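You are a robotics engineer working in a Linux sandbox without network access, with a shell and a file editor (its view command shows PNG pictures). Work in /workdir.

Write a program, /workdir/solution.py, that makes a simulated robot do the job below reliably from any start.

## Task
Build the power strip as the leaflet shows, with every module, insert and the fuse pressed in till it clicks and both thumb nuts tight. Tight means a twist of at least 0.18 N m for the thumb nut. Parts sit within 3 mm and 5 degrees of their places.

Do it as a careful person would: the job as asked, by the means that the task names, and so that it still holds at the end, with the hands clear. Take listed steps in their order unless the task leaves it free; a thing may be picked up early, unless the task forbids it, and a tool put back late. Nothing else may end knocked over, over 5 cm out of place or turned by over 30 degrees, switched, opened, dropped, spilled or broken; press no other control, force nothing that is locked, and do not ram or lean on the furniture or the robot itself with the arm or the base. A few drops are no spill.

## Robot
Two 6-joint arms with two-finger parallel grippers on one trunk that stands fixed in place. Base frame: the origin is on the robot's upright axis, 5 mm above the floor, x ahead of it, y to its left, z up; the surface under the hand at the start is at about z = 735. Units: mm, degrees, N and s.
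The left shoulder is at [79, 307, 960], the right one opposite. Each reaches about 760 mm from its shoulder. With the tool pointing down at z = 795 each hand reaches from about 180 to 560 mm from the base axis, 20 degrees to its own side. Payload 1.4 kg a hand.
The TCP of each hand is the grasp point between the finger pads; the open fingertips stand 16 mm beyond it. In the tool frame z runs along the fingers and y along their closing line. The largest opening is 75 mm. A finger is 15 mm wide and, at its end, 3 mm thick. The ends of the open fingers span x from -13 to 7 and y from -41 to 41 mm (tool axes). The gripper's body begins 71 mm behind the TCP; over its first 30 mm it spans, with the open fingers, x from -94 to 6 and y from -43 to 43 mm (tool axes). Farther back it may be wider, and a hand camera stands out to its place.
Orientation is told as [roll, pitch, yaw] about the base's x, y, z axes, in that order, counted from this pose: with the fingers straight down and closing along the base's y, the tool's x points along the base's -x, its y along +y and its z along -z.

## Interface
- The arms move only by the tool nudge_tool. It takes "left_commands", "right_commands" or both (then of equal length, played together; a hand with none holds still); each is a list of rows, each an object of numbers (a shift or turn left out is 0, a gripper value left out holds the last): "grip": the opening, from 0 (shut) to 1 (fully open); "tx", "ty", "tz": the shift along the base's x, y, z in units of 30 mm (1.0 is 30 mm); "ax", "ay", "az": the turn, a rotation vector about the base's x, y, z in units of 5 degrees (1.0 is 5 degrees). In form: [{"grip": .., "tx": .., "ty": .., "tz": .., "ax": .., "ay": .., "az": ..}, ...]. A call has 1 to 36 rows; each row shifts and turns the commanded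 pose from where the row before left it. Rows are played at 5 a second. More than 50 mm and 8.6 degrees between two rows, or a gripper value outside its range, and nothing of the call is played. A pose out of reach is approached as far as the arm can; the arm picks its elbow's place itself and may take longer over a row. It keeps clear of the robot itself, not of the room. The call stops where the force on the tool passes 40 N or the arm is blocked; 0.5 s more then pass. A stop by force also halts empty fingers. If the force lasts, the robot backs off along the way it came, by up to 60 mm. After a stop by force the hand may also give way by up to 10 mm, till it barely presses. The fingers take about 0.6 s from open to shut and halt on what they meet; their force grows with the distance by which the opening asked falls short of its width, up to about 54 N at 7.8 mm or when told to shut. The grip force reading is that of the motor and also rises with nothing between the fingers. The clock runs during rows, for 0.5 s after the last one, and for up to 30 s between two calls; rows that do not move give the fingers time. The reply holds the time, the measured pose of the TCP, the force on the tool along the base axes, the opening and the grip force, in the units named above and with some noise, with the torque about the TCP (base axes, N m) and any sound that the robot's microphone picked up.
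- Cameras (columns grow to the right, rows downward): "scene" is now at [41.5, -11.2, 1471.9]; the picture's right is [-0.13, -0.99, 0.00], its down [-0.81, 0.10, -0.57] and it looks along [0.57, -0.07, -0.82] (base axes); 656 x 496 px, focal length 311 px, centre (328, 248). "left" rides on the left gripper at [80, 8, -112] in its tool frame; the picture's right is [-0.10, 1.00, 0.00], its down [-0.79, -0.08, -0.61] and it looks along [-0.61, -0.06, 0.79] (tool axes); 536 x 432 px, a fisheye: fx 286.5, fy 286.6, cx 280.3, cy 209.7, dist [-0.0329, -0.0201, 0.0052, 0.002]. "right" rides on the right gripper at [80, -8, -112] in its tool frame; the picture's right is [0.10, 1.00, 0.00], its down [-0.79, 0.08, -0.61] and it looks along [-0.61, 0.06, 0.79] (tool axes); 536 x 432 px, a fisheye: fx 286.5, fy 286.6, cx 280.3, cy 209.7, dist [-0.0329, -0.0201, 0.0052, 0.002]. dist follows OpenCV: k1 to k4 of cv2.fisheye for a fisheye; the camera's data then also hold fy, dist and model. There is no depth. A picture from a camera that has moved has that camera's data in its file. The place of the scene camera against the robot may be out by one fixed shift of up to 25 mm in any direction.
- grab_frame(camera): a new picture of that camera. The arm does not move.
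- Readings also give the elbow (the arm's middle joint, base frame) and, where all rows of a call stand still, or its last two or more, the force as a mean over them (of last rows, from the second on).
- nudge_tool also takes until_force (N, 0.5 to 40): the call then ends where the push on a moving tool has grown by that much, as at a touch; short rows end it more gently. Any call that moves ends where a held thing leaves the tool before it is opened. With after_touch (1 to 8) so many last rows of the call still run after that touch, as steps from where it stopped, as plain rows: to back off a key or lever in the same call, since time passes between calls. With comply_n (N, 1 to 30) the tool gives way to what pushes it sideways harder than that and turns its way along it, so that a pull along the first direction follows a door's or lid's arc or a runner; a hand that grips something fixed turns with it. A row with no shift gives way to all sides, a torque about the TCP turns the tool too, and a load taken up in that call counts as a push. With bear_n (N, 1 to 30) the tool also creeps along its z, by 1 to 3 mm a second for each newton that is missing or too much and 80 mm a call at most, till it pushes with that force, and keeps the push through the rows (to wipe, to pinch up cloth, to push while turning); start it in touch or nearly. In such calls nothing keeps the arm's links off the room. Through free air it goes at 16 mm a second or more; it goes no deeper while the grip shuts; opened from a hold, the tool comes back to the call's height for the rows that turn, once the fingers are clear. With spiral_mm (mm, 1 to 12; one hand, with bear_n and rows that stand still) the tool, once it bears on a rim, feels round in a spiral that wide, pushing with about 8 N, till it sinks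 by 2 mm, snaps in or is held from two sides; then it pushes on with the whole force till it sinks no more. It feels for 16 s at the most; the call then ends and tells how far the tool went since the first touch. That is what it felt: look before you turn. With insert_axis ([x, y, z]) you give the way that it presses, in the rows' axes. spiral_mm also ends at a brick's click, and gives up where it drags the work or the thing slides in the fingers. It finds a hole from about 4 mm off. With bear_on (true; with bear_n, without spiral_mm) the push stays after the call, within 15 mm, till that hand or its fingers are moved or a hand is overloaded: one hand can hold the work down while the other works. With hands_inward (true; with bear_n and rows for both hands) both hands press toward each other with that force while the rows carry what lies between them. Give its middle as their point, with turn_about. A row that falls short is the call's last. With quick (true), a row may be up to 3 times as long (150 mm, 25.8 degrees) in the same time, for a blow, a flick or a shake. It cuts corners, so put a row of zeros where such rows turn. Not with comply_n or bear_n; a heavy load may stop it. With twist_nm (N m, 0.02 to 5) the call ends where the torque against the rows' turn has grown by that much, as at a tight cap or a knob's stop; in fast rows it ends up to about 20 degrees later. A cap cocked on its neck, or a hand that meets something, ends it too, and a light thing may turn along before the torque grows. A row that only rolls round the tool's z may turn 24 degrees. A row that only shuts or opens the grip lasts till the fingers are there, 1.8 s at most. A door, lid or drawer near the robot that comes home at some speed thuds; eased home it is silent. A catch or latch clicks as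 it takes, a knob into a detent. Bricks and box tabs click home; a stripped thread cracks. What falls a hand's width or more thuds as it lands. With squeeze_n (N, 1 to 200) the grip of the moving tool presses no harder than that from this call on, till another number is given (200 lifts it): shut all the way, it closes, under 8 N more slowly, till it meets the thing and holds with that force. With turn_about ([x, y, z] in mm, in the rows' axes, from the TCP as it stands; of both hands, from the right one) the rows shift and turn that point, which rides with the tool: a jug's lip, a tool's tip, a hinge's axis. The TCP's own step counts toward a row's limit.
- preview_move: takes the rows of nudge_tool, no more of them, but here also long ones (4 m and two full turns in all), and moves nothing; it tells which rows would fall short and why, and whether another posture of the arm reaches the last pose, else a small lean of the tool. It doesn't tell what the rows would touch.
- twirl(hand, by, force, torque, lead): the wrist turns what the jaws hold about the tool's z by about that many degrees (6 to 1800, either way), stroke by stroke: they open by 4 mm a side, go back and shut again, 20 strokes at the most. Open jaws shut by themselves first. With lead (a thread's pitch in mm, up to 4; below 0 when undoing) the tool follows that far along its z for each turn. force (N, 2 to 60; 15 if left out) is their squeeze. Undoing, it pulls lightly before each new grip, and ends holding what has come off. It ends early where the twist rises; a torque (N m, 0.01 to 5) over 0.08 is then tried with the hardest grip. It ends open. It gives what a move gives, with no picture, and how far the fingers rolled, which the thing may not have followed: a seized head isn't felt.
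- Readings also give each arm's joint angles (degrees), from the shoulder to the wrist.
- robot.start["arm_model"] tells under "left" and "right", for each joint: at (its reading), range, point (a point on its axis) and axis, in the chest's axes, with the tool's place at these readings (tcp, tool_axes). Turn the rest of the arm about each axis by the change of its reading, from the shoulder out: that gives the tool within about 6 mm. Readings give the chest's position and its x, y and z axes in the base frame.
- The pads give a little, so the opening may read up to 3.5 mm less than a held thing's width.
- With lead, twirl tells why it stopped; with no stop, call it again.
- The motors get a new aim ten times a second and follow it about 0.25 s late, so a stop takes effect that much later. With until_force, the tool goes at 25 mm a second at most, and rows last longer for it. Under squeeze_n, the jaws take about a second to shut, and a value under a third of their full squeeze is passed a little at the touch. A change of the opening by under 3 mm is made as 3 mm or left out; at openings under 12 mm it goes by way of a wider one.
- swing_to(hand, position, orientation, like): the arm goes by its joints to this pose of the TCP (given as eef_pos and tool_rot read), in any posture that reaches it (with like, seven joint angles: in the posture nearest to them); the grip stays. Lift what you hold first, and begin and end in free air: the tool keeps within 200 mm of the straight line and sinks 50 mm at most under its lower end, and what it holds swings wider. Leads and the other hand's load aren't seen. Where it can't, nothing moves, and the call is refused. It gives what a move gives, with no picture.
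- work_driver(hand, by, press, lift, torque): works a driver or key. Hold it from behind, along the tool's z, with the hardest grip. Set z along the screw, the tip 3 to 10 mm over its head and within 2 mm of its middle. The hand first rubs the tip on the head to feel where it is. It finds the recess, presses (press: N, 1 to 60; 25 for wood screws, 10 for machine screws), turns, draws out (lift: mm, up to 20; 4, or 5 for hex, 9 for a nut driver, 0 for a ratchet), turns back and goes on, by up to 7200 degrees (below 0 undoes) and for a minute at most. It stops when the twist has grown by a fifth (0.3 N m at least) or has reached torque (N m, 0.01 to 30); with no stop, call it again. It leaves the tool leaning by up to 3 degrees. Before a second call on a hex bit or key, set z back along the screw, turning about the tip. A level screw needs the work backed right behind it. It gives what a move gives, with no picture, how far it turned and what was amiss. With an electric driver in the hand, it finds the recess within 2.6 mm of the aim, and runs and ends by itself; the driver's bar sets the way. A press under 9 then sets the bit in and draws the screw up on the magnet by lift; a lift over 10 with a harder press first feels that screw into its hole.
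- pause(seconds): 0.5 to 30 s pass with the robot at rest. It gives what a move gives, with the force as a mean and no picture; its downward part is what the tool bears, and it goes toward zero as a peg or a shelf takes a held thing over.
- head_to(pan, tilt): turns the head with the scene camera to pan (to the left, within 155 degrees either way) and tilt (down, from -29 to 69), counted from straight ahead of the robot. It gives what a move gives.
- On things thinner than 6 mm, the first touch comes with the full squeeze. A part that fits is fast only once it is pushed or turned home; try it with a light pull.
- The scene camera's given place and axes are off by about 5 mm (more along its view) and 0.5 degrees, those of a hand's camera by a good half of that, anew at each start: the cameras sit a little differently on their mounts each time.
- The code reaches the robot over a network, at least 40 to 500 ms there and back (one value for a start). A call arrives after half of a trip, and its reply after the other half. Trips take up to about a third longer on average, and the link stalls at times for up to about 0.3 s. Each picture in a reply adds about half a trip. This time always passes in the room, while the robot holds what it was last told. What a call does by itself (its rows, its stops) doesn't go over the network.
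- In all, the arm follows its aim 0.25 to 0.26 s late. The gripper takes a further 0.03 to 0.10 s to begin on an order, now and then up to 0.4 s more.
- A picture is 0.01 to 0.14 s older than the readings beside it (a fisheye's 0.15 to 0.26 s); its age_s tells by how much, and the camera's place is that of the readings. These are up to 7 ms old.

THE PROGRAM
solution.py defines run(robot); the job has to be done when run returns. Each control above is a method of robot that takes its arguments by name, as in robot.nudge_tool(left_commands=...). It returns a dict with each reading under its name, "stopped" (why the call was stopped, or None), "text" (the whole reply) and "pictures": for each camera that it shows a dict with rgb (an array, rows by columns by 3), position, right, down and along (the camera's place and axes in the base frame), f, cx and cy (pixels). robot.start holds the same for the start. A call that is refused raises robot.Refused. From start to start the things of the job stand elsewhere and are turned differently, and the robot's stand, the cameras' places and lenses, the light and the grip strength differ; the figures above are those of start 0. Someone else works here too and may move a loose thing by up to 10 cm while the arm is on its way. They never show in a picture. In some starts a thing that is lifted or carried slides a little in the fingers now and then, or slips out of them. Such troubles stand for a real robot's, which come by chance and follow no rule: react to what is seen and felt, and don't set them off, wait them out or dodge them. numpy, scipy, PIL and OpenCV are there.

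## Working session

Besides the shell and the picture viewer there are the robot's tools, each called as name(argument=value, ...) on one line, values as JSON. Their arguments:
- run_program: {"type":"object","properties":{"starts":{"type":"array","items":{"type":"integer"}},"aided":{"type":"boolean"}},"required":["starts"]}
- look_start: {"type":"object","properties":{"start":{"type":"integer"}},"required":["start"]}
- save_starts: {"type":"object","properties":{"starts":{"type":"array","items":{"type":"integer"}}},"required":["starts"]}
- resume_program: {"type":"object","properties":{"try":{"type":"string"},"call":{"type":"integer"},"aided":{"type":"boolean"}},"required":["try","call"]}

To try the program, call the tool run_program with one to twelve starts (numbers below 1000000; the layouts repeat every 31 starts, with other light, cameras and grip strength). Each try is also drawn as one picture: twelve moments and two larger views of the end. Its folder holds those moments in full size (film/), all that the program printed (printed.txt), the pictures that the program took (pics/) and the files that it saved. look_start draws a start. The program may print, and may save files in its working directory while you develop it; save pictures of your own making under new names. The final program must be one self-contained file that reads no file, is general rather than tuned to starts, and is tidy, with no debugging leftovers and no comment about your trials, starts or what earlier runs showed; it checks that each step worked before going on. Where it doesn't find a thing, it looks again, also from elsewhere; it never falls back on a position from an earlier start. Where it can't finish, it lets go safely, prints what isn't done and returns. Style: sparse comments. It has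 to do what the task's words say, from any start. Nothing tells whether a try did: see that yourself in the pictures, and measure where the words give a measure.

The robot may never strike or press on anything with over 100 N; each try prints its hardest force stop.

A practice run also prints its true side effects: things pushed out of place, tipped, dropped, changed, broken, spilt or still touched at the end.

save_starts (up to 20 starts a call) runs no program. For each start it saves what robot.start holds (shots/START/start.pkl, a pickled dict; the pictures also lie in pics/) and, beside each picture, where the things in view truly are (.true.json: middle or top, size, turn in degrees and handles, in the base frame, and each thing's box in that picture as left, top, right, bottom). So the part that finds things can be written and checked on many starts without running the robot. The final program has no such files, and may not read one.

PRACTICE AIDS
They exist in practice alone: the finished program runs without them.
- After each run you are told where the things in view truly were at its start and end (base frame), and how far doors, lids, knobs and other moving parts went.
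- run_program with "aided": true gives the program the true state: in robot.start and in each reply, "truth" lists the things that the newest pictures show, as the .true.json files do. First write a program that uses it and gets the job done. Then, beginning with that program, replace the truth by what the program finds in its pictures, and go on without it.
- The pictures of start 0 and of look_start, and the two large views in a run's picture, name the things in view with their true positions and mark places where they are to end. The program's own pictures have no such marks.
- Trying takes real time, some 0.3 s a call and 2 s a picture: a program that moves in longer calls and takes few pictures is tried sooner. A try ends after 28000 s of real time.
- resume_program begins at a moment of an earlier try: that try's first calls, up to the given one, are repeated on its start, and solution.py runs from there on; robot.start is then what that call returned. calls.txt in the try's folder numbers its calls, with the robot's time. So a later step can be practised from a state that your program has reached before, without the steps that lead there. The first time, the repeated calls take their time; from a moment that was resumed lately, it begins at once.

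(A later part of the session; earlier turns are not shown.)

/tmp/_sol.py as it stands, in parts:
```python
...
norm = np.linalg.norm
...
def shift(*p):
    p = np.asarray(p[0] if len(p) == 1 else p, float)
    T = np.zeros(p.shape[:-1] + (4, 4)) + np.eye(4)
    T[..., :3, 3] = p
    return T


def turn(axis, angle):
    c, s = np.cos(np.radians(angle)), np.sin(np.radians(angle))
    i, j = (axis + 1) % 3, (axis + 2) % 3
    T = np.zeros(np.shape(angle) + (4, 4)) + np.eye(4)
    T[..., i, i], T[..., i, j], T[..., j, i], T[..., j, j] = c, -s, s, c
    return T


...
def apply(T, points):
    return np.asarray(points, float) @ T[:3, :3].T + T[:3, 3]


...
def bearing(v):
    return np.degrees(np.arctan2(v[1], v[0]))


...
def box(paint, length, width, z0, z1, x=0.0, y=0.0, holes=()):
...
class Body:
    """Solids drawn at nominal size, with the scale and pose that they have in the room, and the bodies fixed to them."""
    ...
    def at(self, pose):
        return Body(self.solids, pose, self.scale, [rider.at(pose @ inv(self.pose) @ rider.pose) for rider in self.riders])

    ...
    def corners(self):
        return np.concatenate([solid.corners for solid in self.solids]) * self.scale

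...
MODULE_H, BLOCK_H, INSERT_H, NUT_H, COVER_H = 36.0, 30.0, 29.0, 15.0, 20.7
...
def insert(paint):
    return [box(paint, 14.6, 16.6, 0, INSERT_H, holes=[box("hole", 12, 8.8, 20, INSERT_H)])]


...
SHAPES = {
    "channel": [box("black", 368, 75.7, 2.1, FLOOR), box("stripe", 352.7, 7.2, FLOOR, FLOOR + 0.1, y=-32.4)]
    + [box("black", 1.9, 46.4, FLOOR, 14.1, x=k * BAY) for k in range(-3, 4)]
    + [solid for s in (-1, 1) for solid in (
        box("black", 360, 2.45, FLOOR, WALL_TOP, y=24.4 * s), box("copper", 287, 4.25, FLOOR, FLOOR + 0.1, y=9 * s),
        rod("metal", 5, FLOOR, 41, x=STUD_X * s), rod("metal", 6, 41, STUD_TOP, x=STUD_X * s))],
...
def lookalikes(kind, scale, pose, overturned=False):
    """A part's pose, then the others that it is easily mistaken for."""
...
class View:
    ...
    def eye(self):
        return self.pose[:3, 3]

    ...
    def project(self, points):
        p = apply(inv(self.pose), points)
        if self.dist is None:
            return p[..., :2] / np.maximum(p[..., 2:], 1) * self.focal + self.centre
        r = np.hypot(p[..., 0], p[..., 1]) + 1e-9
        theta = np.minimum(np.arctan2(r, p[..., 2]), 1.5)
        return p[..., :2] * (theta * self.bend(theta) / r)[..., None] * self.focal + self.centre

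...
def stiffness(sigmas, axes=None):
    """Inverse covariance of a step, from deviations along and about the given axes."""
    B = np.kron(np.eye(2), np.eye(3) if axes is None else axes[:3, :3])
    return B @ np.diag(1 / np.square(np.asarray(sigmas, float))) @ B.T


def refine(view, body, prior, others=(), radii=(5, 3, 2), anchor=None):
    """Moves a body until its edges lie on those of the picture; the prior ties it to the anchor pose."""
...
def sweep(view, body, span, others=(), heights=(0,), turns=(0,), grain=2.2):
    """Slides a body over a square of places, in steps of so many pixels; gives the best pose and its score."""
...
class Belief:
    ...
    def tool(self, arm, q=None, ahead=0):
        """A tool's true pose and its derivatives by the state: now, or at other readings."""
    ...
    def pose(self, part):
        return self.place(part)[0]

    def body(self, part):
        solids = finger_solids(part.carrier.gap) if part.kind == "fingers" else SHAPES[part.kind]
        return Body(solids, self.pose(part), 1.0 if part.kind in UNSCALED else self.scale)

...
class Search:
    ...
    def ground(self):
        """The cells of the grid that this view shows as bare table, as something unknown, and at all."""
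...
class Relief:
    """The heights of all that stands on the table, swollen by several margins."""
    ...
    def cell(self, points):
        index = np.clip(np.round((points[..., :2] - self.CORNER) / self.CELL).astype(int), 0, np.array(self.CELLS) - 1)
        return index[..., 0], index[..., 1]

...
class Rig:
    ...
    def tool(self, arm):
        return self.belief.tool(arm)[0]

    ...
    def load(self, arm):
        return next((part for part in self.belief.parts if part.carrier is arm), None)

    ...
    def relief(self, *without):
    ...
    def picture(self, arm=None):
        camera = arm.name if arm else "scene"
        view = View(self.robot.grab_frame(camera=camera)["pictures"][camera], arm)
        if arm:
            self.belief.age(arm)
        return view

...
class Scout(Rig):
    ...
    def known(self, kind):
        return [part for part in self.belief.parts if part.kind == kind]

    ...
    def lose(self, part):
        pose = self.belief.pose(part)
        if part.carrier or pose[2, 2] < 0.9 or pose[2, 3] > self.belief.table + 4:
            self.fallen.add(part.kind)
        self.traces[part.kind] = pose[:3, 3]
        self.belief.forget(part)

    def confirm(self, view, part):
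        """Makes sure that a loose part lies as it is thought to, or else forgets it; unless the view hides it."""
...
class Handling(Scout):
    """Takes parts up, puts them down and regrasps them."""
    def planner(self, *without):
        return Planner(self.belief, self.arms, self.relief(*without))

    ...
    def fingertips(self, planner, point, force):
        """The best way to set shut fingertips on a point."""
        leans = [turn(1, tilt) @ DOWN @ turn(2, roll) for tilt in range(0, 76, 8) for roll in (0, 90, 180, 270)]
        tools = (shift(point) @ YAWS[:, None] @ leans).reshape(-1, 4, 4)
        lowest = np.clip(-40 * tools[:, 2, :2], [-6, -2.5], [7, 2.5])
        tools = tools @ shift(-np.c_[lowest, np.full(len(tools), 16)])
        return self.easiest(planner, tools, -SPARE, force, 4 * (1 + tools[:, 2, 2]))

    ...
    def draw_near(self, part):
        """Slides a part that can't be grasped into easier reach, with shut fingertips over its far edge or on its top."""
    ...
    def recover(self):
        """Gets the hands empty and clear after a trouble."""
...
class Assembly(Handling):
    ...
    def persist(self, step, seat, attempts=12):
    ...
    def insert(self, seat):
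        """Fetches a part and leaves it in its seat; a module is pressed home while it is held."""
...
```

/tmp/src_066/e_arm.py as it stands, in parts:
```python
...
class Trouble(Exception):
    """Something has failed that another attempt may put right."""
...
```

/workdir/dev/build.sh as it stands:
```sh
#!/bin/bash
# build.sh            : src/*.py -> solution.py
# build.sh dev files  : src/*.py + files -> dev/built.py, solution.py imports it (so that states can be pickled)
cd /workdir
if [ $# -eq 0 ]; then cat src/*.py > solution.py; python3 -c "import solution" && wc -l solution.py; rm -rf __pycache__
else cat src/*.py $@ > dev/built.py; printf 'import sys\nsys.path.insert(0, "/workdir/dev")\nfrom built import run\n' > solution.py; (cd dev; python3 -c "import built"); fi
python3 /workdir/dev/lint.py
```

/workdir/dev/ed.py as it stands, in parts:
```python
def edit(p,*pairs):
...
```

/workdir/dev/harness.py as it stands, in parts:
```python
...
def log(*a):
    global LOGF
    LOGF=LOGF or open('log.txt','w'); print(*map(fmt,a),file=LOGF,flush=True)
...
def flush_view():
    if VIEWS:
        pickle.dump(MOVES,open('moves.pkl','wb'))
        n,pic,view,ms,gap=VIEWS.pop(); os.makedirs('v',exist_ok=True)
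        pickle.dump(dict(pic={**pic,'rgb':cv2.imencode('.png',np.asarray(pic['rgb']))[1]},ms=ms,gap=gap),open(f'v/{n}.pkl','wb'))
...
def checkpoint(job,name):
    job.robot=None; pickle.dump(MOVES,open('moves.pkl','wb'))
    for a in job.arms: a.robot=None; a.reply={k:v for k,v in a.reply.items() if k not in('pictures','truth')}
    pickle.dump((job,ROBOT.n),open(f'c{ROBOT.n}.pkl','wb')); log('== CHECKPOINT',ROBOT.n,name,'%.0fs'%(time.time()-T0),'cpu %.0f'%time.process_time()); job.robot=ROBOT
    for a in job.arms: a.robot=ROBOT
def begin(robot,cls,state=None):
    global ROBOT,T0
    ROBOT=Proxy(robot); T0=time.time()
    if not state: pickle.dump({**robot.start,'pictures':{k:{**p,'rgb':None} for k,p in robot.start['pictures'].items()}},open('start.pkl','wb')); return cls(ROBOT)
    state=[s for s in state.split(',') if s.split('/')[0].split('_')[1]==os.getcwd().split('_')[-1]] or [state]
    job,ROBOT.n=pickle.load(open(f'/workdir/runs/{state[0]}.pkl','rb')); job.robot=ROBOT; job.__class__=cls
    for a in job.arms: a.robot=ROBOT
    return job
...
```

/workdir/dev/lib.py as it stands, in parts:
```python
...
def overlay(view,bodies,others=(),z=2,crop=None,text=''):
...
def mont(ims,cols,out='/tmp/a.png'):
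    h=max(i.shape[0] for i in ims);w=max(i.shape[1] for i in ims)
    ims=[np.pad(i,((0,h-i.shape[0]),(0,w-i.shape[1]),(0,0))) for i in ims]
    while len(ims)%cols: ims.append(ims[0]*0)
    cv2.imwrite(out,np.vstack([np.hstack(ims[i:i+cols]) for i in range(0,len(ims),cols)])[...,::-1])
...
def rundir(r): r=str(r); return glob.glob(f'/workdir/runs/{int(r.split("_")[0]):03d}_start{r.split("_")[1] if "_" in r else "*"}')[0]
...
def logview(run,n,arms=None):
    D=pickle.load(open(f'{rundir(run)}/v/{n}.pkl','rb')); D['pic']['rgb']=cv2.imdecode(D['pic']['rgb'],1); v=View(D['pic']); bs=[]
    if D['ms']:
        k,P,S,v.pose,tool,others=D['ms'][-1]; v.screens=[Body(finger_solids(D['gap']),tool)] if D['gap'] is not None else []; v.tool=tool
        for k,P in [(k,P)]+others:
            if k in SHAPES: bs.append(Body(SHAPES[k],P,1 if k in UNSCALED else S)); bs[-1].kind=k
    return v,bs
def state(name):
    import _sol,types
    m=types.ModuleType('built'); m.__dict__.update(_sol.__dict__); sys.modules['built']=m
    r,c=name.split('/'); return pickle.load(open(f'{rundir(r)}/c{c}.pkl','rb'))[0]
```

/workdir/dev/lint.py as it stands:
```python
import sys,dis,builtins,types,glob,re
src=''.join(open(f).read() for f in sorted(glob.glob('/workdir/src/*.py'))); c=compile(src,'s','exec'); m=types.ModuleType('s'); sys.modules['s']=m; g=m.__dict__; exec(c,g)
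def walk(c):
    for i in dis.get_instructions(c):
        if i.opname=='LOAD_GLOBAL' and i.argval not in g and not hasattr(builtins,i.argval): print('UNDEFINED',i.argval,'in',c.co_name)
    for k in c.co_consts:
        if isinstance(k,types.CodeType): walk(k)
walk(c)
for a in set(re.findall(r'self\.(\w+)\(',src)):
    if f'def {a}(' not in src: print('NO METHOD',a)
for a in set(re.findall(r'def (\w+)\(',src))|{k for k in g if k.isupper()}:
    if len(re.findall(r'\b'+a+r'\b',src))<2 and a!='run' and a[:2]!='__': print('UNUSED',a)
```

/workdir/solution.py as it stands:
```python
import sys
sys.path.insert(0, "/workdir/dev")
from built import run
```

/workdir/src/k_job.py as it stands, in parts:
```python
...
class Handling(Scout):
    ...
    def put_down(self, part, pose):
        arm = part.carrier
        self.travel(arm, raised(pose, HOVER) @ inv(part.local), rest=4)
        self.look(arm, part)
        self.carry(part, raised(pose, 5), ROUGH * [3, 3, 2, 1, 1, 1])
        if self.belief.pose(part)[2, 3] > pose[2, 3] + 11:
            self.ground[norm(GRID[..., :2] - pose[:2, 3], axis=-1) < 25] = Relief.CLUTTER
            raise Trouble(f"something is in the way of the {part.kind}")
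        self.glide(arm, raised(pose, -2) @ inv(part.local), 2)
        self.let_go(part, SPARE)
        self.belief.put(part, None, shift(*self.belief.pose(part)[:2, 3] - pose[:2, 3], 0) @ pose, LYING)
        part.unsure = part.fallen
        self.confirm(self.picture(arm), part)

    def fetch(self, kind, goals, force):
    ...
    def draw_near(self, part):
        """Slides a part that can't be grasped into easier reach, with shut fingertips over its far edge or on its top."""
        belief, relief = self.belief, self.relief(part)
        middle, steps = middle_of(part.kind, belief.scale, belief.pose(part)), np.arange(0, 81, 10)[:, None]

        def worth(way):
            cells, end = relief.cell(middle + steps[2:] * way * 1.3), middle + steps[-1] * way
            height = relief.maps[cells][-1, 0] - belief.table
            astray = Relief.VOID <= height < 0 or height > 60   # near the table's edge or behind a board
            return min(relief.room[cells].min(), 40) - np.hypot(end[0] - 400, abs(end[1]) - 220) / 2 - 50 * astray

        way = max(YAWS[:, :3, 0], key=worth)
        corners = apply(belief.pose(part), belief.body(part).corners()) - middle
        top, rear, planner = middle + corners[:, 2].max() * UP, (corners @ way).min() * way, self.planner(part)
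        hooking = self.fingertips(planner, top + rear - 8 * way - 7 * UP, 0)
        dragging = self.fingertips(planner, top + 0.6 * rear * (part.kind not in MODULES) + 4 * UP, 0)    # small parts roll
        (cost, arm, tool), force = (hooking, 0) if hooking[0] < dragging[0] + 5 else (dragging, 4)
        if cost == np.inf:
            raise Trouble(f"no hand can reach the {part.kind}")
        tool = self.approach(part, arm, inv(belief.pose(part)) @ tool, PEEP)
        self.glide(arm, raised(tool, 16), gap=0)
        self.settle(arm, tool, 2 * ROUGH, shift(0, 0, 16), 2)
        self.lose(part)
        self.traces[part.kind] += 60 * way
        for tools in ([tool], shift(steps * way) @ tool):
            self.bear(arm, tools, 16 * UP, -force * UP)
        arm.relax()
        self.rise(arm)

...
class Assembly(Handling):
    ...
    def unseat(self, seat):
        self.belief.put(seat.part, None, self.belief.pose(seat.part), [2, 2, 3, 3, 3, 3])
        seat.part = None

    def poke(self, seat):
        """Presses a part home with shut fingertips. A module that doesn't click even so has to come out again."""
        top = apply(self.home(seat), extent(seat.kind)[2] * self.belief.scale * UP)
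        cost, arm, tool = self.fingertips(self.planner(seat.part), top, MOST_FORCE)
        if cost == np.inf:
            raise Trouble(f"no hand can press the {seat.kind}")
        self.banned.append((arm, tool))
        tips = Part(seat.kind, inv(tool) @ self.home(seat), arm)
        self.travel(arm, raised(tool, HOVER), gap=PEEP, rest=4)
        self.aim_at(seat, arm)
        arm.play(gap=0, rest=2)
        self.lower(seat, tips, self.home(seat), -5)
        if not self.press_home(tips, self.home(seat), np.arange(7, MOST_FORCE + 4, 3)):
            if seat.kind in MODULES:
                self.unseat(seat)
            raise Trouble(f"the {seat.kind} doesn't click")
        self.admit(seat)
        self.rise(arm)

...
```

View /tmp/a.png

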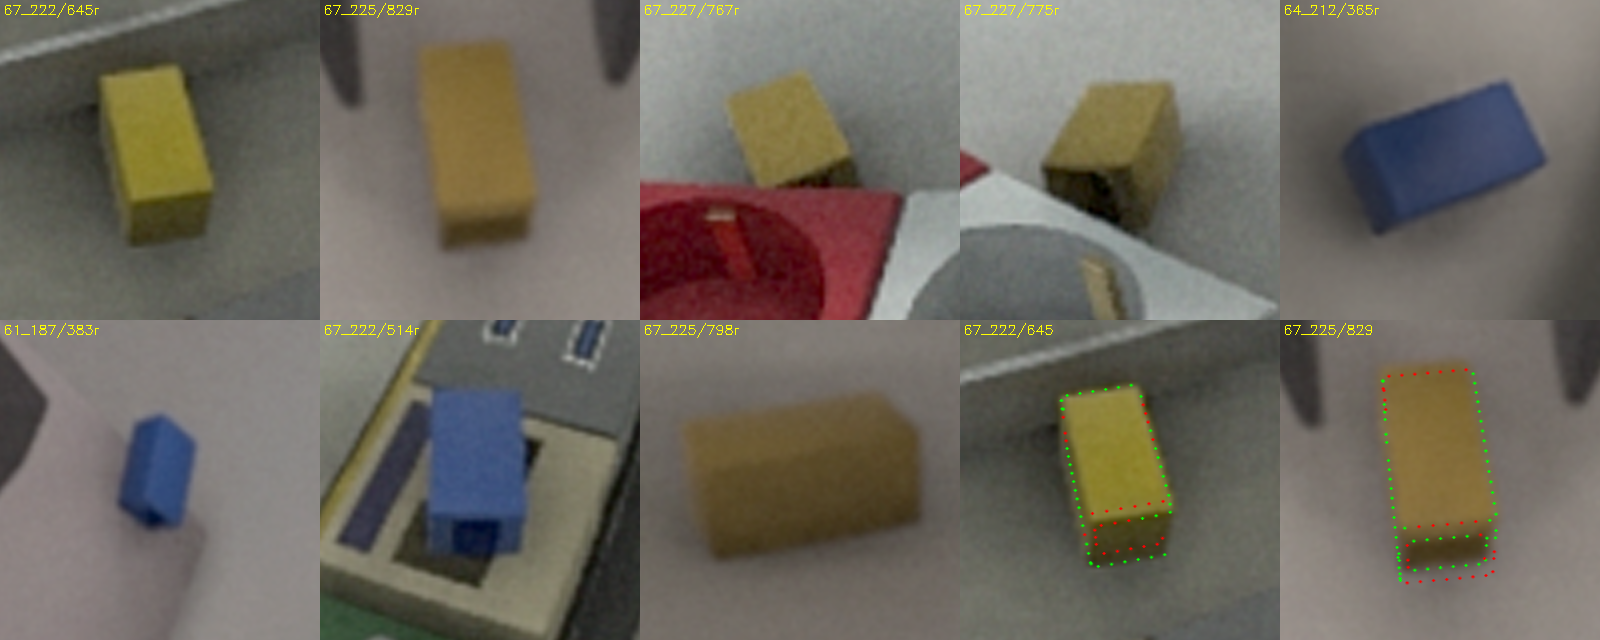

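```bash
cd /workdir && export OMP_NUM_THREADS=1 && cat > /tmp/t4.py <<'E'
import sys,re; sys.path.insert(0,'/workdir/dev')
from lib import *
import _sol
out=pickle.load(open('/tmp/ins.pkl','rb'))
wrong={('067_222',645),('067_225',829),('064_212',365),('067_222',514),('067_225',540),('067_225',550),('067_225',563)}
V={'now':lambda p:box('hole',12,8.8,20,29),'same':lambda p:box(p,12,8.8,20,29),'same8':lambda p:box(p,11.8,8.3,24,29),'wide':lambda p:box('hole',13,8.6,20,29),'slot':lambda p:box('hole',14.4,8.6,20,29),'big':lambda p:box('hole',12.6,9.2,20,29)}
R=[]
for r,n,k,c,dist,up in out:
    if abs(up[2])>.2 or abs(c)<.3: continue
    v,bs=logview(r,n); b=bs[0]
    if v.tool is not None and norm(v.tool[:3,3]-b.pose[:3,3])<45: continue
    Ps=lookalikes(b.kind,b.scale,b.pose,True)[[0,2]]
    if (r,n) in wrong: Ps=Ps[::-1]; c=-c
    ms=[]
    for name,h in V.items():
        p=k.split()[0]; body=Body([box(p,14.6,16.6,0,29,holes=[h(p)])],None,b.scale)
        f=[refine(v,body.at(P),stiffness([3,3,1,.3,.3,2]),bs[1:],(4,2)) for P in Ps]
        ms.append(f[0].merit-f[1].merit)
    R.append((r,n,k[0],c,abs(up[0])>.7,ms))
for i,name in enumerate(V):
  print(name)
  for wide in (True,False):
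    for lo,hi in ((.55,1),(.3,.55),(-.55,-.3),(-1,-.55)):
      S=sorted([x for x in R if x[4]==wide and lo<x[3]<=hi],key=lambda x:x[-1][i])
      if S: print('  ',wide,lo,len(S),np.round(np.percentile([x[-1][i] for x in S],[0,5,25,50]),1),[(x[0][4:],x[1],round(x[-1][i])) for x in S[:3] if x[-1][i]<-1])
E
python /tmp/t4.py
```

```text
now
   True 0.55 155 [-10.3   2.8   8.7  12.2] [('220', 529, -10), ('227', 767, -2), ('227', 775, -1)]
   True 0.3 61 [-1.1  0.9  4.   4.7] [('187', 383, -1)]
   True -0.55 43 [-2.3  0.6  3.7  6. ] [('225', 798, -2)]
   True -1 75 [-0.3  5.   7.9 12. ] []
   False 0.55 12 [-13.3  -8.6  -1.8   7.3] [('225', 563, -13), ('225', 540, -5), ('225', 550, -4)]
   False 0.3 2 [0.6 1.3 4.2 7.9] []
   False -0.55 10 [ 2.9  3.2  8.2 10.3] []
   False -1 18 [-0.3  4.2 12.9 15.1] []
same
   True 0.55 155 [-4.3 -1.1  1.1  2.4] [('220', 529, -4), ('220', 78, -4), ('188', 79, -4)]
   True 0.3 61 [-3.5 -2.8 -0.5  0.5] [('220', 75, -4), ('210', 74, -3), ('225', 470, -3)]
   True -0.55 43 [-6.6 -1.1  1.2  2.4] [('229', 535, -7), ('225', 798, -2), ('179', 73, -1)]
   True -1 75 [-3.  -1.1  1.6  2.9] [('227', 790, -3), ('227', 805, -3), ('227', 780, -2)]
   False 0.55 12 [-5.5 -3.3 -0.6  4.4] [('225', 563, -6), ('225', 540, -1)]
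   False 0.3 2 [3.1 3.2 3.5 3.8] []
   False -0.55 10 [1.2 1.3 1.6 2.4] []
   False -1 18 [0.2 1.  3.6 4.6] []
same8
   True 0.55 155 [-3.8 -2.1 -0.8  0.3] [('188', 79, -4), ('184', 495, -3), ('233', 775, -3)]
   True 0.3 61 [-4.5 -2.3 -0.5  0.6] [('169', 440, -5), ('169', 387, -3), ('225', 470, -3)]
   True -0.55 43 [-4.6 -1.5  1.3  2.1] [('229', 535, -5), ('225', 798, -2), ('179', 73, -2)]
   True -1 75 [-7.6 -2.1 -0.3  0.7] [('210', 553, -8), ('227', 790, -3), ('232', 487, -2)]
   False 0.55 12 [-2.2 -1.6  0.3  1.9] [('225', 540, -2), ('225', 537, -1)]
   False 0.3 2 [1.9 2.2 3.2 4.6] []
   False -0.55 10 [1.  1.1 1.5 2.5] []
   False -1 18 [0.  1.3 3.6 5. ] []
wide
   True 0.55 155 [-10.3   1.2   8.9  12.6] [('220', 529, -10), ('194', 372, -8), ('232', 507, -5)]
   True 0.3 61 [-0.6  1.7  3.5  4.8] []
   True -0.55 43 [-8.8 -7.8 -2.4  5.4] [('170', 63, -9), ('222', 595, -8), ('228', 73, -8)]
   True -1 75 [-5.8 -1.1  7.5  9.9] [('227', 790, -6), ('227', 805, -3), ('227', 780, -3)]
   False 0.55 12 [-15.4 -10.3  -2.6   2. ] [('225', 563, -15), ('225', 550, -6), ('225', 896, -5)]
   False 0.3 2 [1.6 2.1 4.2 6.8] []
   False -0.55 10 [ 3.3  4.1  6.4 13.4] []
   False -1 18 [ 0.7  4.  12.9 15.1] []
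slot
   True 0.55 155 [-17.7  -0.3   3.9   7. ] [('220', 529, -18), ('228', 699, -6), ('225', 463, -4)]
   True 0.3 61 [-0.9  3.7  8.  12.4] []
   True -0.55 43 [-10.9  -4.7  -3.   -1.7] [('170', 63, -11), ('220', 596, -6), ('223', 655, -5)]
   True -1 75 [-11.1  -3.    0.4   2.6] [('227', 805, -11), ('225', 795, -5), ('227', 780, -5)]
   False 0.55 12 [ 2.4  4.9  8.4 15.1] []
   False 0.3 2 [7.7 7.8 8.4 9. ] []
   False -0.55 10 [-1.3  1.2  5.6  7. ] [('225', 844, -1)]
   False -1 18 [-0.3  0.2  2.2  7.1] []
big
   True 0.55 155 [-10.2  -2.4   2.7   6.2] [('220', 529, -10), ('170', 395, -5), ('171', 442, -5)]
   True 0.3 61 [-21.   -2.3   1.6   4.2] [('182', 428, -21), ('176', 359, -15), ('233', 884, -5)]
   True -0.55 43 [-6.5 -5.3  2.6  6. ] [('222', 595, -7), ('210', 72, -6), ('167', 62, -6)]
   True -1 75 [-3.2  3.8  7.8 10.4] [('227', 790, -3), ('227', 805, -3)]
   False 0.55 12 [-15.8 -14.6  -9.3  -4.3] [('225', 563, -16), ('225', 540, -14), ('225', 896, -10)]
   False 0.3 2 [1.5 2.1 4.4 7.4] []
   False -0.55 10 [ 3.2  5.1  9.1 15.2] []
   False -1 18 [-1.   4.6 12.8 14.4] []
```

```bash
cd /workdir && export OMP_NUM_THREADS=1 && cat dev/rm.py | head -30; sed -n '1,/def identify/p' src/g_find.py | tail -95; grep -n -A14 "def occupied" src/f_belief.py; grep -A1 "^619\|^616" runs/067_start232/ident.txt | cut -c1-200 | head -20
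```

```text
import sys; sys.path.insert(0,'/workdir/dev')
from dr import *
ims=[]
for i,(s,c,n,kind,job,v,t,T) in enumerate(scenes()):
    if i%3!=int(sys.argv[1]) or not T or (len(sys.argv)>2 and not re.search(sys.argv[2],kind)): continue
    B=job.belief; t0=time.time(); S=Search(B,v); f=S.rummage(kind,t)
    print(s,n,kind,S.convinces(kind,f,0.8),'share %.2f n %.0f col %.2f'%(f.share,f.count,f.colour),'err',np.round(middle_of(kind,B.scale,f.pose)-T['centre']),'tilt',round(angle(f.pose[:3,2],UP)),T['tilt'],'h',round(T['centre'][2]-B.table),'from trace',round(norm(np.array(T['centre'][:2])-t[:2])),'%.0fs'%(time.time()-t0),flush=True)
    ims.append(overlay(v,[Body(SHAPES[kind],f.pose,B.scale)],z=2,crop=130,text=f'{s}/{n} {kind} {f.share:.2f}'))
mont(ims,5,'/tmp/a%s.png'%sys.argv[1])
    """The part of a mask on the grid that is at least so wide."""
    disc = cv2.getStructuringElement(cv2.MORPH_ELLIPSE, (int(width / CELL) | 1,) * 2)
    return cv2.morphologyEx(mask.astype(np.uint8), cv2.MORPH_OPEN, disc) > 0


class Search:
    """Looks in one view for things that are not yet known."""

    def __init__(self, belief, view):
        self.belief, self.view = belief, view
        belief.orient(view)
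        self.pixels = np.stack(np.meshgrid(*(np.arange(n) for n in view.rgb.shape[1::-1])), -1)
        spots, grey = view.on_plane(self.pixels, belief.table), view.tones[..., 0]
        usable = view.shows(self.pixels, 2) & ~self.covered(view.screens, 9)
        near = usable & (norm(spots[..., :2] - [430, 0], axis=-1) < (700 if view.arm else 260))
        near = near if near.any() else usable.copy()
        near &= grey > 0.6 * np.percentile(grey[near], 95)
        low, high = np.percentile(grey[near], (40, 75))
        tint = blur(view.rgb, 0.7) / np.median(view.rgb[near & (grey >= low) & (grey <= high)], axis=0)
        rough = blur(np.hypot(*np.gradient(np.log(grey + 10))), 0.8)
        calm = rough < 1.2 * np.percentile(rough[near], 30) + 0.017
        plain = (usable & calm & (np.ptp(tint, axis=-1) < 0.12) & (np.abs(tint[..., 1] - 0.95) < 0.33))[..., None]
        spread = 30 if view.arm else 12
        tint *= (blur(plain, spread)[..., None] + 0.01) / (blur(tint * plain, spread) + 0.01)
        self.hsv = cv2.cvtColor(tint.astype(np.float32), cv2.COLOR_RGB2HSV)
        self.usable, self.plain = usable, plain[..., 0]

    def covered(self, bodies, swell=3):
        """The pixels that show these bodies."""
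        coarse = self.pixels[::2, ::2] + 0.5
        owner = cast(bodies, self.view.eye, self.view.rays(coarse).reshape(-1, 3))[3].reshape(coarse.shape[:2])
        mask = cv2.resize((owner >= 0).astype(np.uint8), self.pixels.shape[1::-1], interpolation=cv2.INTER_NEAREST)
        return cv2.dilate(mask, np.ones((swell, swell), np.uint8)) > 0

    def flat(self, image, height):
        """An image laid onto the grid, so high above the table."""
        uv = self.view.project(GRID + (self.belief.table + height) * UP)
        return sample(np.asarray(image, np.float32), uv) * self.view.shows(uv, 1)

    def likeness(self, kind):
        """For each pixel, from 0 to 1, how well it suits a kind of part."""
        low, high = np.array(LOOKS[kind], np.float32).T
        hsv = self.hsv.copy()
        hsv[..., 0] = (hsv[..., 0] + 60) % 360 - 60
        within = np.clip(np.minimum(hsv - low, high - hsv) / [10, 0.08, 0.06] + 0.5, 0, 1).prod(-1)
        return within * (1 - self.plain * (LOOKS[kind] is PALE))

    def leads(self, kind, most=5):
        """Likely places (x, y, yaw, score) for a kind of part, the best first."""
        self.belief.orient(self.view)
        length, width, height = extent(kind) * self.belief.scale
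        long = length > 100
        level, free = min(height, width) / 2 - 12 * (kind == "channel"), self.usable & ~self.covered(self.belief.bodies(), 5)
        image, seen, plain = (self.flat(mask * free, level) for mask in (self.likeness(kind), 1, self.plain))
        if kind in FAINT:
            image = 0.5 * image + 0.5 * seen * ~opened((plain > 0.5) | (seen < 0.5), 24)
        if long:
            u, v = np.mgrid[-90:91, -90:91] * CELL
            yaws, responses = np.arange(0, 180, 3), []
            for c, s in zip(np.cos(np.radians(yaws)), np.sin(np.radians(yaws))):
                outside = np.maximum(np.abs(c * u + s * v) - length / 2, np.abs(c * v - s * u) - width / 2 - 3)
                core, ring = (outside < 0) & (outside > -20), (outside > 4) & (outside < 16)
                responses.append(cv2.filter2D(image, -1, core / core.sum() - ring / ring.sum()))
            response, yaw = np.max(responses, 0), yaws[np.argmax(responses, 0)]
        else:
            sigma = 0.5 * (length * width * height) ** (1 / 3) / CELL
            (xx, xy), (_, yy) = (np.gradient(slope) for slope in np.gradient(blur(image, sigma) * -sigma ** 2))
            response, yaw = (xx + yy) / 2 - np.hypot((xx - yy) / 2, xy), 0 * xx
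            response *= np.clip(5 * (blur(plain, 22) + 0.02) / (blur(seen, 22) + 0.03) - 0.5, 0, 1)
        middle = self.belief.pose(self.belief.parts[0])[:2, 3] if self.belief.parts else (430, 0)
        away = norm(GRID[..., :2] - middle, axis=-1)
        response /= 1 + ((away / 400) ** 2 if long else (away / 680) ** 6)
        response *= np.hypot(GRID[..., 0] - 60, np.abs(GRID[..., 1]) - 300) < 790
        peaks = (response == ndimage.maximum_filter(response, int(width / CELL) + 4)) & (response > 0.05)
        found = np.c_[GRID[peaks][:, :2], yaw[peaks], response[peaks]]
        return found[np.argsort(-found[:, 3])[:most]]

    def best_fit(self, body, others, poses, span=0):
        """Tries a body at all these poses, each slid by up to span; gives the fit that explains most edges."""
        prior = stiffness([8, 8, 0.5, 0.3, 0.3, 15] if self.view.arm else [15, 15, 4, 0.2, 0.2, 5])
        if span:
            swept = sorted((sweep(self.view, body.at(pose), span, others) for pose in poses), key=lambda found: -found[1])
            poses = [pose for pose, _ in swept[:4]]
        return max((refine(self.view, body.at(pose), prior, others) for pose in poses), key=lambda fit: fit.merit)

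    def match(self, kind, poses, span=0):
        """The best fit of a part at one of these poses or their lookalikes, with its colouring."""
        belief = self.belief
        body, others = Body(SHAPES[kind], None, belief.scale), belief.bodies()
        poses = lookalikes(kind, belief.scale, self.best_fit(body, others, poses, span).pose)
        fit = self.best_fit(body, others, [resting(kind, belief.scale, pose, belief.table) for pose in poses])
        fit.colour = self.colouring(kind, fit.pose, others) if fit.share > 0.5 else 0
        return fit

    def identify(self, kind, lead, rest):
133:    def occupied(self, kind, pose):
134-        """Whether a part with this pose would lie just where one of the small parts is."""
135-        middles = [middle_of(part.kind, self.scale, self.pose(part)) for part in self.parts if extent(part.kind).max() < 100]
136-        return any(norm(middle - middle_of(kind, self.scale, pose)) < extent(kind).min() / 2 for middle in middles)
137-
138-    def flat(self, part):
139-        """Whether a part is taken to lie on the table alone."""
140-        return self.P[part.slots, part.slots][2, 2] < 2 * LYING[2] ** 2
141-
142-    def assembly(self, part):
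143-        """A part's body with all that it carries, and the bodies of everything else."""
144-        body, riders = self.body(part), [each for each in self.parts if each.carrier is part]
145-        body.riders = [self.body(each) for each in riders]
146-        return body, self.bodies(part, *riders)
147-
619 cover 0.42 0.70 0.25 n141 rest0 [381.1 30.7 749.4] ('strip cover', 2)
619 cover 0.35 0.77 0.23 n136 rest0 [380.5 23.0 749.4] ('strip cover', 8)
619 cover 0.22 0.26 0.00 n105 rest0 [600.5 10.7 749.5] ('mains module', 123)
619 cover 0.00 0.40 0.00 n94 rest0 [478.0 81.2 749.4] ('mains module', 19)
624 cover 0.39 0.75 0.48 n147 rest0 [382.8 25.8 749.4] ('strip cover', 6)
```

```bash
cd /workdir && export OMP_NUM_THREADS=1 && grep -c "doesn't click" runs/0[4-6]*/log.txt | grep -v ":0"; grep -h "doesn't click" runs/0[4-6]*/log.txt | cut -d' ' -f3- | sort | uniq -c; cat > /tmp/t5.py <<'E'
import sys; sys.path.insert(0,'/workdir/dev')
from lib import *
ims=[]
for n in (619,624):
    v,bs=logview('67_232',n); D=pickle.load(open(f'{rundir("67_232")}/v/{n}.pkl','rb')); print(D.keys()); 
    for t in D.get('truth') or []:
        if 'cover' in t['name']: print(t)
    S=bs[0].scale; tb=739
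    for flip in (np.eye(4),shift(0,0,COVER_H*S)@turn(0,180)):
        best=None
        for yaw in range(86,104,2):
            b=Body(SHAPES['cover'],shift(380,30,tb)@turn(2,yaw)@flip,S)
            P,_=sweep(v,b,20,bs); f=refine(v,b.at(P),stiffness([8,8,.5,.3,.3,15]),bs)
            if not best or f.merit>best.merit: best=f
        print(n,best.share,best.count,best.pose[:3,3],bearing(best.pose[:3,0]))
        m=v.project(best.pose[None,:3,3])[0].astype(int)
        ims.append(overlay(v,[b.at(best.pose)],bs,z=2,crop=(60,120,470,340),text=str(n)))
mont(ims,2)
E
python /tmp/t5.py
```

```text
runs/045_start100/log.txt:1
runs/067_start225/log.txt:4
      4 the blue insert doesn't click
      1 the charger doesn't click
dict_keys(['pic', 'ms', 'gap'])
619 0.7231213544228091 101.42861677811531 [381.04  30.7  738.99] 85.17012666485613
619 0.699683208886711 94.58317617730559 [381.34  31.05 759.98] 85.53064097428499
dict_keys(['pic', 'ms', 'gap'])
624 0.5965782041684357 88.67240137657542 [381.92  25.93 738.98] 86.00945363885725
624 0.6695784154715647 103.86165591587176 [382.31  31.56 759.99] 86.05319773676726
```

View /tmp/a.png

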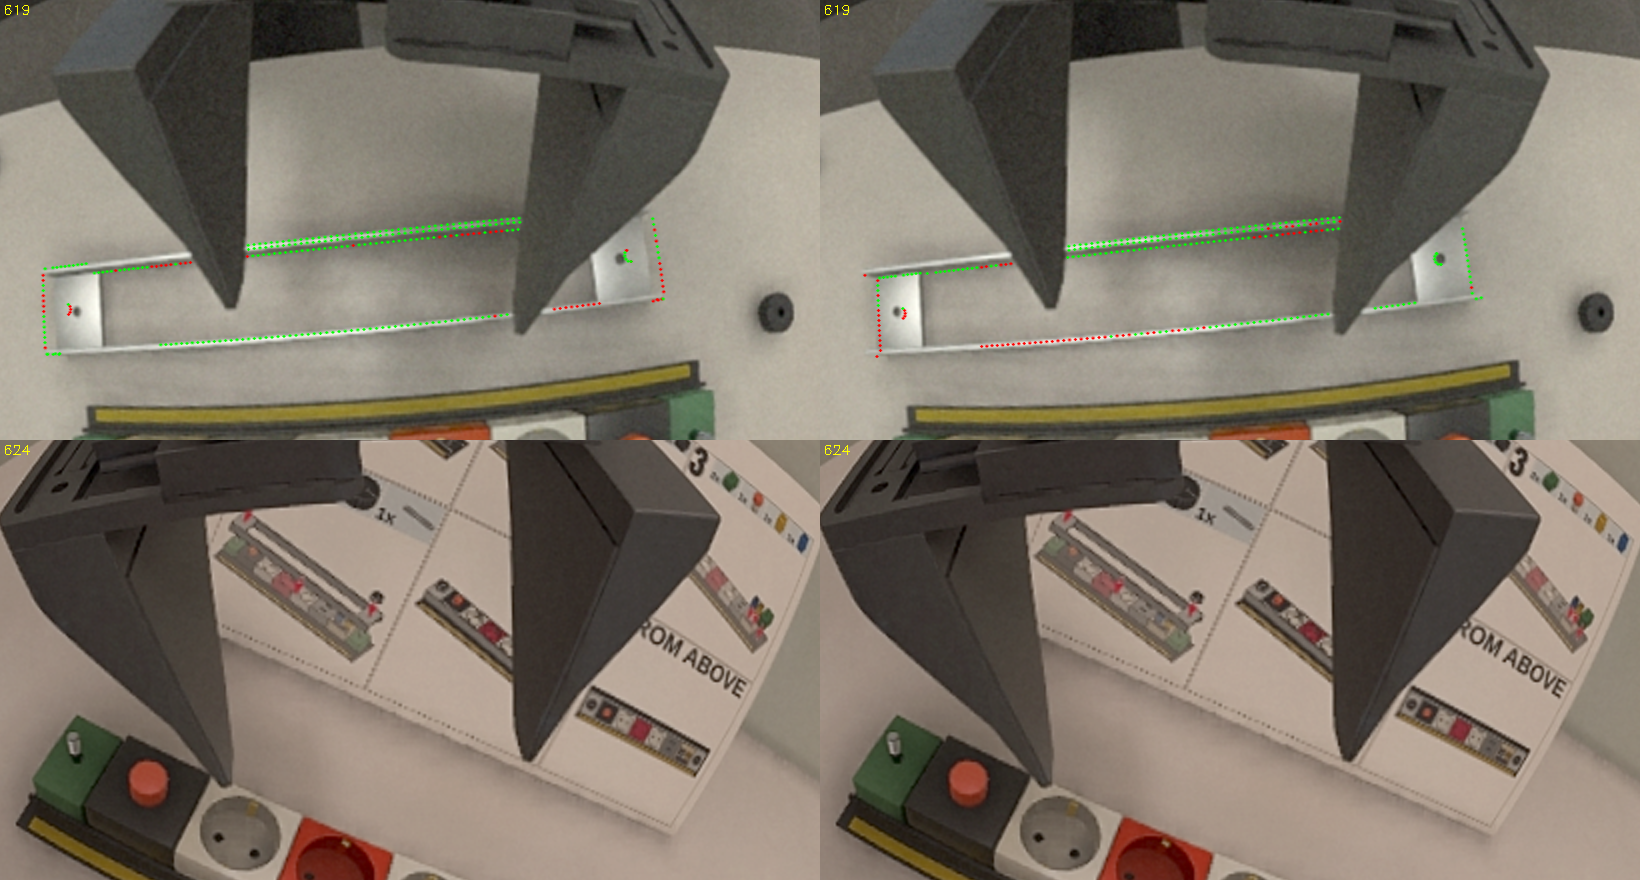

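```bash
cd /workdir && export OMP_NUM_THREADS=1 && ls runs/067_start231/c*.pkl | tr '\n' ' '; grep -n "failed" runs/067_start231/log.txt; cat > /tmp/t6.py <<'E'
import sys; sys.path.insert(0,'/workdir/dev')
from lib import *
np.set_printoptions(precision=1,suppress=True)
ims=[]
for s,k in ((sys.argv[1],'cover'),(sys.argv[2],'fuse')):
    j=state(s); c=j.known(k)[0]; B=j.belief
    def ft(planner,point,force):
        r=Handling.fingertips(j,planner,point,force); print('point',point,point[2]-B.table,r[0],planner.relief.maps[planner.relief.cell(point)]-B.table); return r
    j.fingertips=ft
    try: j.draw_near(c)
    except Exception as e: print(repr(e))
    R=j.relief(c); m=np.clip((R.maps[...,0]-B.table+30)*2.5,0,255).astype(np.uint8); im=np.dstack([m]*3)
    for p in apply(B.pose(c),B.body(c).corners()): i,k_=R.cell(p); im[i,k_]=(255,0,0)
    ims.append(cv2.resize(im[150:450,250:650][::-1,::-1],None,fx=2,fy=2,interpolation=cv2.INTER_NEAREST))
mont(ims,2)
E
python /tmp/t6.py 67_228/805 67_231/$(grep "failed" runs/067_start231/log.txt | head -1 | awk '{print $3}')
```

```text
runs/067_start231/c154.pkl runs/067_start231/c174.pkl runs/067_start231/c195.pkl runs/067_start231/c252.pkl runs/067_start231/c275.pkl runs/067_start231/c313.pkl runs/067_start231/c378.pkl runs/067_start231/c425.pkl runs/067_start231/c486.pkl runs/067_start231/c488.pkl runs/067_start231/c543.pkl runs/067_start231/c617.pkl runs/067_start231/c636.pkl runs/067_start231/c677.pkl runs/067_start231/c724.pkl runs/067_start231/c80.pkl 368:== CHECKPOINT 486 failed 1686s cpu 237
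point [523.5 -76.1 742.6] 14.222026603846302 inf [ 7.6 24.3 45.3 51.3]
point [485.4 -10.2 753.6] 25.222026603846302 inf [44.4 47.4 51.4 70.7]
Trouble('no hand can reach the cover')
point [593.8  72.1 747.1] 11.885777561433315 inf [28.6 44.6 48.6 67.6]
point [586.5  84.6 758.1] 22.885777561433315 inf [15.7 31.6 35.6 54.6]
Trouble('no hand can reach the fuse')
```

View /tmp/a.png

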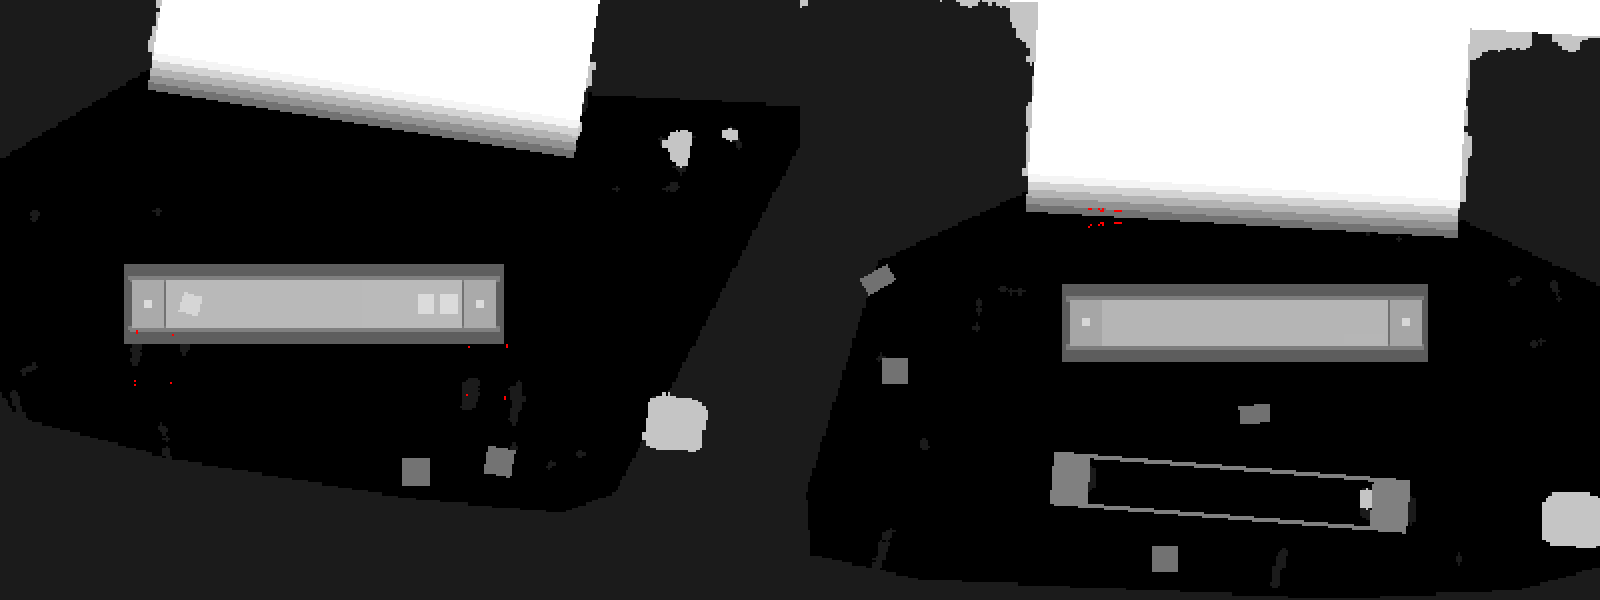

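```bash
cd /workdir && export OMP_NUM_THREADS=1 && rm -rf /tmp/src_067 && cp -r src /tmp/src_067 && python - <<'E'
import sys; sys.path.insert(0,'dev')
from ed import edit
edit('src/k_job.py',
'''        if self.belief.pose(part)[2, 3] > pose[2, 3] + 11:
            self.ground[norm(GRID[..., :2] - pose[:2, 3], axis=-1) < 25] = Relief.CLUTTER
''','''        if self.belief.pose(part)[2, 3] > pose[2, 3] + 11 and not part.fallen:
            self.ground[norm(GRID[..., :2] - pose[:2, 3], axis=-1) < 25] = Relief.CLUTTER
            part.fallen = True      # it may as well have toppled between the fingers
''',
'''        part.unsure = part.fallen
        self.confirm(self.picture(arm), part)
''','''        if part.fallen:     # lying in the open, it is best made out afresh
            self.lose(part)
        else:
            self.confirm(self.picture(arm), part)
''',
'''        top, rear, planner = middle + corners[:, 2].max() * UP, (corners @ way).min() * way, self.planner(part)
''','''        top, planner = middle + corners[:, 2].max() * UP, self.planner(part)
        rear = (corners @ way).min() * way * (part.kind != "cover")     # the cover is hooked inside its frame
''',
'''        """Presses a part home with shut fingertips. A module that doesn't click even so has to come out again."""''',
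'''        """Presses a part home with shut fingertips. If it doesn't click even so, it has to come out again."""''',
'''            if seat.kind in MODULES:
                self.unseat(seat)
            raise Trouble(f"the {seat.kind} doesn't click")''','''            seat.part.unsure = True
            self.unseat(seat)
            raise Trouble(f"the {seat.kind} doesn't click")''')
E
python /tmp/t6.py 67_228/805 67_231/486; cat dev/go.sh; sed -n '/^def begin/,/^def /p' dev/harness.py; grep -n "CHECKPOINT" runs/067_start225/log.txt runs/067_start230/log.txt | cut -c1-90; grep -n -B1 -A10 "^class Part" src/f_belief.py; sed -n '/def play/,/def follow/p' src/e_arm.py
```

```text
point [438.3  71.3 742.6] 14.222026603846302 0.14179580600437414 [-98. -95. -91. -85.]
point [434.3  78.2 753.6] 25.222026603846302 0.041180905037678225 [-98. -95. -91. -85.]
AttributeError("'NoneType' object has no attribute 'Refused'")
point [593.8  72.1 747.1] 11.885777561433315 inf [28.6 44.6 48.6 67.6]
point [586.5  84.6 758.1] 22.885777561433315 inf [15.7 31.6 35.6 54.6]
Trouble('no hand can reach the fuse')
#!/bin/bash
# go.sh STATE|- UPTO : builds the traced job (STATE like 034_start2/c120)
cd /workdir; st=None; [ "$1" != - ] && st="'$1'"
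echo "def run(robot): whole(robot,$st,$2)" > /tmp/go.py; dev/build.sh dev/harness.py /tmp/go.py
def begin(robot,cls,state=None):
    global ROBOT,T0
    ROBOT=Proxy(robot); T0=time.time()
    if not state: pickle.dump({**robot.start,'pictures':{k:{**p,'rgb':None} for k,p in robot.start['pictures'].items()}},open('start.pkl','wb')); return cls(ROBOT)
    state=[s for s in state.split(',') if s.split('/')[0].split('_')[1]==os.getcwd().split('_')[-1]] or [state]
    job,ROBOT.n=pickle.load(open(f'/workdir/runs/{state[0]}.pkl','rb')); job.robot=ROBOT; job.__class__=cls
    for a in job.arms: a.robot=ROBOT
    return job
def rel(job,part,goal): return offset(np.eye(4),inv(goal)@job.belief.pose(part))
runs/067_start225/log.txt:63:== CHECKPOINT 93 survey 452s cpu 86
runs/067_start225/log.txt:140:== CHECKPOINT 205 fuse module 760s cpu 117
runs/067_start225/log.txt:159:== CHECKPOINT 226 white module 821s cpu 126
runs/067_start225/log.txt:177:== CHECKPOINT 248 red module 862s cpu 128
runs/067_start225/log.txt:195:== CHECKPOINT 271 white module 915s cpu 131
runs/067_start225/log.txt:228:== CHECKPOINT 313 charger 1108s cpu 163
runs/067_start225/log.txt:247:== CHECKPOINT 338 data module 1184s cpu 172
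runs/067_start225/log.txt:267:== CHECKPOINT 364 end block 1329s cpu 188
runs/067_start225/log.txt:311:== CHECKPOINT 425 end block 1638s cpu 236
runs/067_start225/log.txt:342:== CHECKPOINT 461 fuse 1756s cpu 251
runs/067_start225/log.txt:571:== CHECKPOINT 772 failed 3071s cpu 488
runs/067_start225/log.txt:574:== CHECKPOINT 779 blue insert 3081s cpu 489
runs/067_start225/log.txt:728:== CHECKPOINT 1010 yellow insert 3671s cpu 629
runs/067_start225/log.txt:746:== CHECKPOINT 1030 cover 3764s cpu 668
runs/067_start225/log.txt:781:== CHECKPOINT 1079 nut 3954s cpu 728
runs/067_start225/log.txt:814:== CHECKPOINT 1122 nut 4114s cpu 781
runs/067_start230/log.txt:58:== CHECKPOINT 74 survey 251s cpu 47
runs/067_start230/log.txt:236:== CHECKPOINT 311 failed 1692s cpu 357
20-@dataclass(eq=False)
21:class Part:
22-    kind: str
23-    local: np.ndarray = None    # pose on its carrier
24-    carrier: object = None      # an arm, another part, or None for the table
25-    slots: slice = None
26-    unsure: bool = False        # it may lie the other way round
27-    fallen: bool = False        # it may lean on something
28-
29-
30-class Belief:
31-    """Estimates the arms' flaws, the cameras' mounts, the table's height, the kit's scale and the parts' poses."""
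    def play(self, aims=(), gap=None, rest=0, **options):
        """Sends the joints' aims, one to a row."""
        rows = []
        for aim in np.clip(np.reshape(aims, (-1, 6)), LOWEST, HIGHEST):
            for n in itertools.count(1):
                poses = frames(self.side, np.linspace(self.aim, aim, n + 1))[-1]
                poses[:, :3, 3] = poses[:, :3, 3].round(1)   # the robot takes shifts in tenths of a millimetre
                steps = np.array([offset(a, b) for a, b in zip(poses, poses[1:])])
                if norm(steps[:, :3], axis=1).max() < 48 and norm(steps[:, 3:], axis=1).max() < 8.4:
                    break
            rows += [dict(zip(("tx", "ty", "tz", "ax", "ay", "az"), map(float, step / [30, 30, 30, 5, 5, 5])))
                     for step in steps]
            self.aim = aim
        rows += [{} for _ in range(rest)]
        if gap is not None:
            rows[0]["grip"] = float(np.clip(gap / OPEN, 0, 1))
        for first in range(0, len(rows), 36):
            try:
                self.read(self.robot.nudge_tool(**{self.name + "_commands": rows[first:first + 36]}, **options))
                complaint = self.reply["stopped"] or [self.reply[key] for key in self.reply if "out of reach" in key]
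            except self.robot.Refused as refusal:
                complaint = f"refused: {refusal}"
            if complaint:
                self.berth += 4 * ("robot's body" in str(complaint))
                self.reset_aim()
                raise Trouble(f"the {self.name} arm stopped short: {complaint}")

    def reset_aim(self):
        """After a stop the robot's aim is unknown; a swing to where the hand is makes it known again."""
        pose = {"position": self.reply[self.name + "_eef_pos"], "orientation": self.reply[self.name + "_tool_rot"]}
        self.aim = self.q
        with contextlib.suppress(self.robot.Refused):
            self.read(self.robot.swing_to(hand=self.name, **pose))

    def follow(self, path, **options):
```

```bash
cd /workdir && cat > /tmp/go.py <<'E'
def run(robot):
    job=begin(robot,Assembly,'067_start228/c805,067_start225/c772,067_start230/c311')
    try:
        seat=[s for s in job.seats if not s.done][0]
        job.recover()
        job.persist(job.install,seat,7)
        checkpoint(job,seat.kind)
    except Exception: log(traceback.format_exc()); checkpoint(job,'failed')
    flush_view(); log('END',ROBOT.n,'%.0fs'%(time.time()-T0),'undone',[s.kind for s in job.seats if not s.done])
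LIMIT=900
E
dev/build.sh dev/harness.py /tmp/go.py; wc -l runs/067_start2{25,28,30}/calls.txt; sed -n '311,312p' runs/067_start230/calls.txt | cut -c1-150
```

```text
 1122 runs/067_start225/calls.txt
  805 runs/067_start228/calls.txt
  311 runs/067_start230/calls.txt
 2238 total
311 1016.0 s nudge_tool
```

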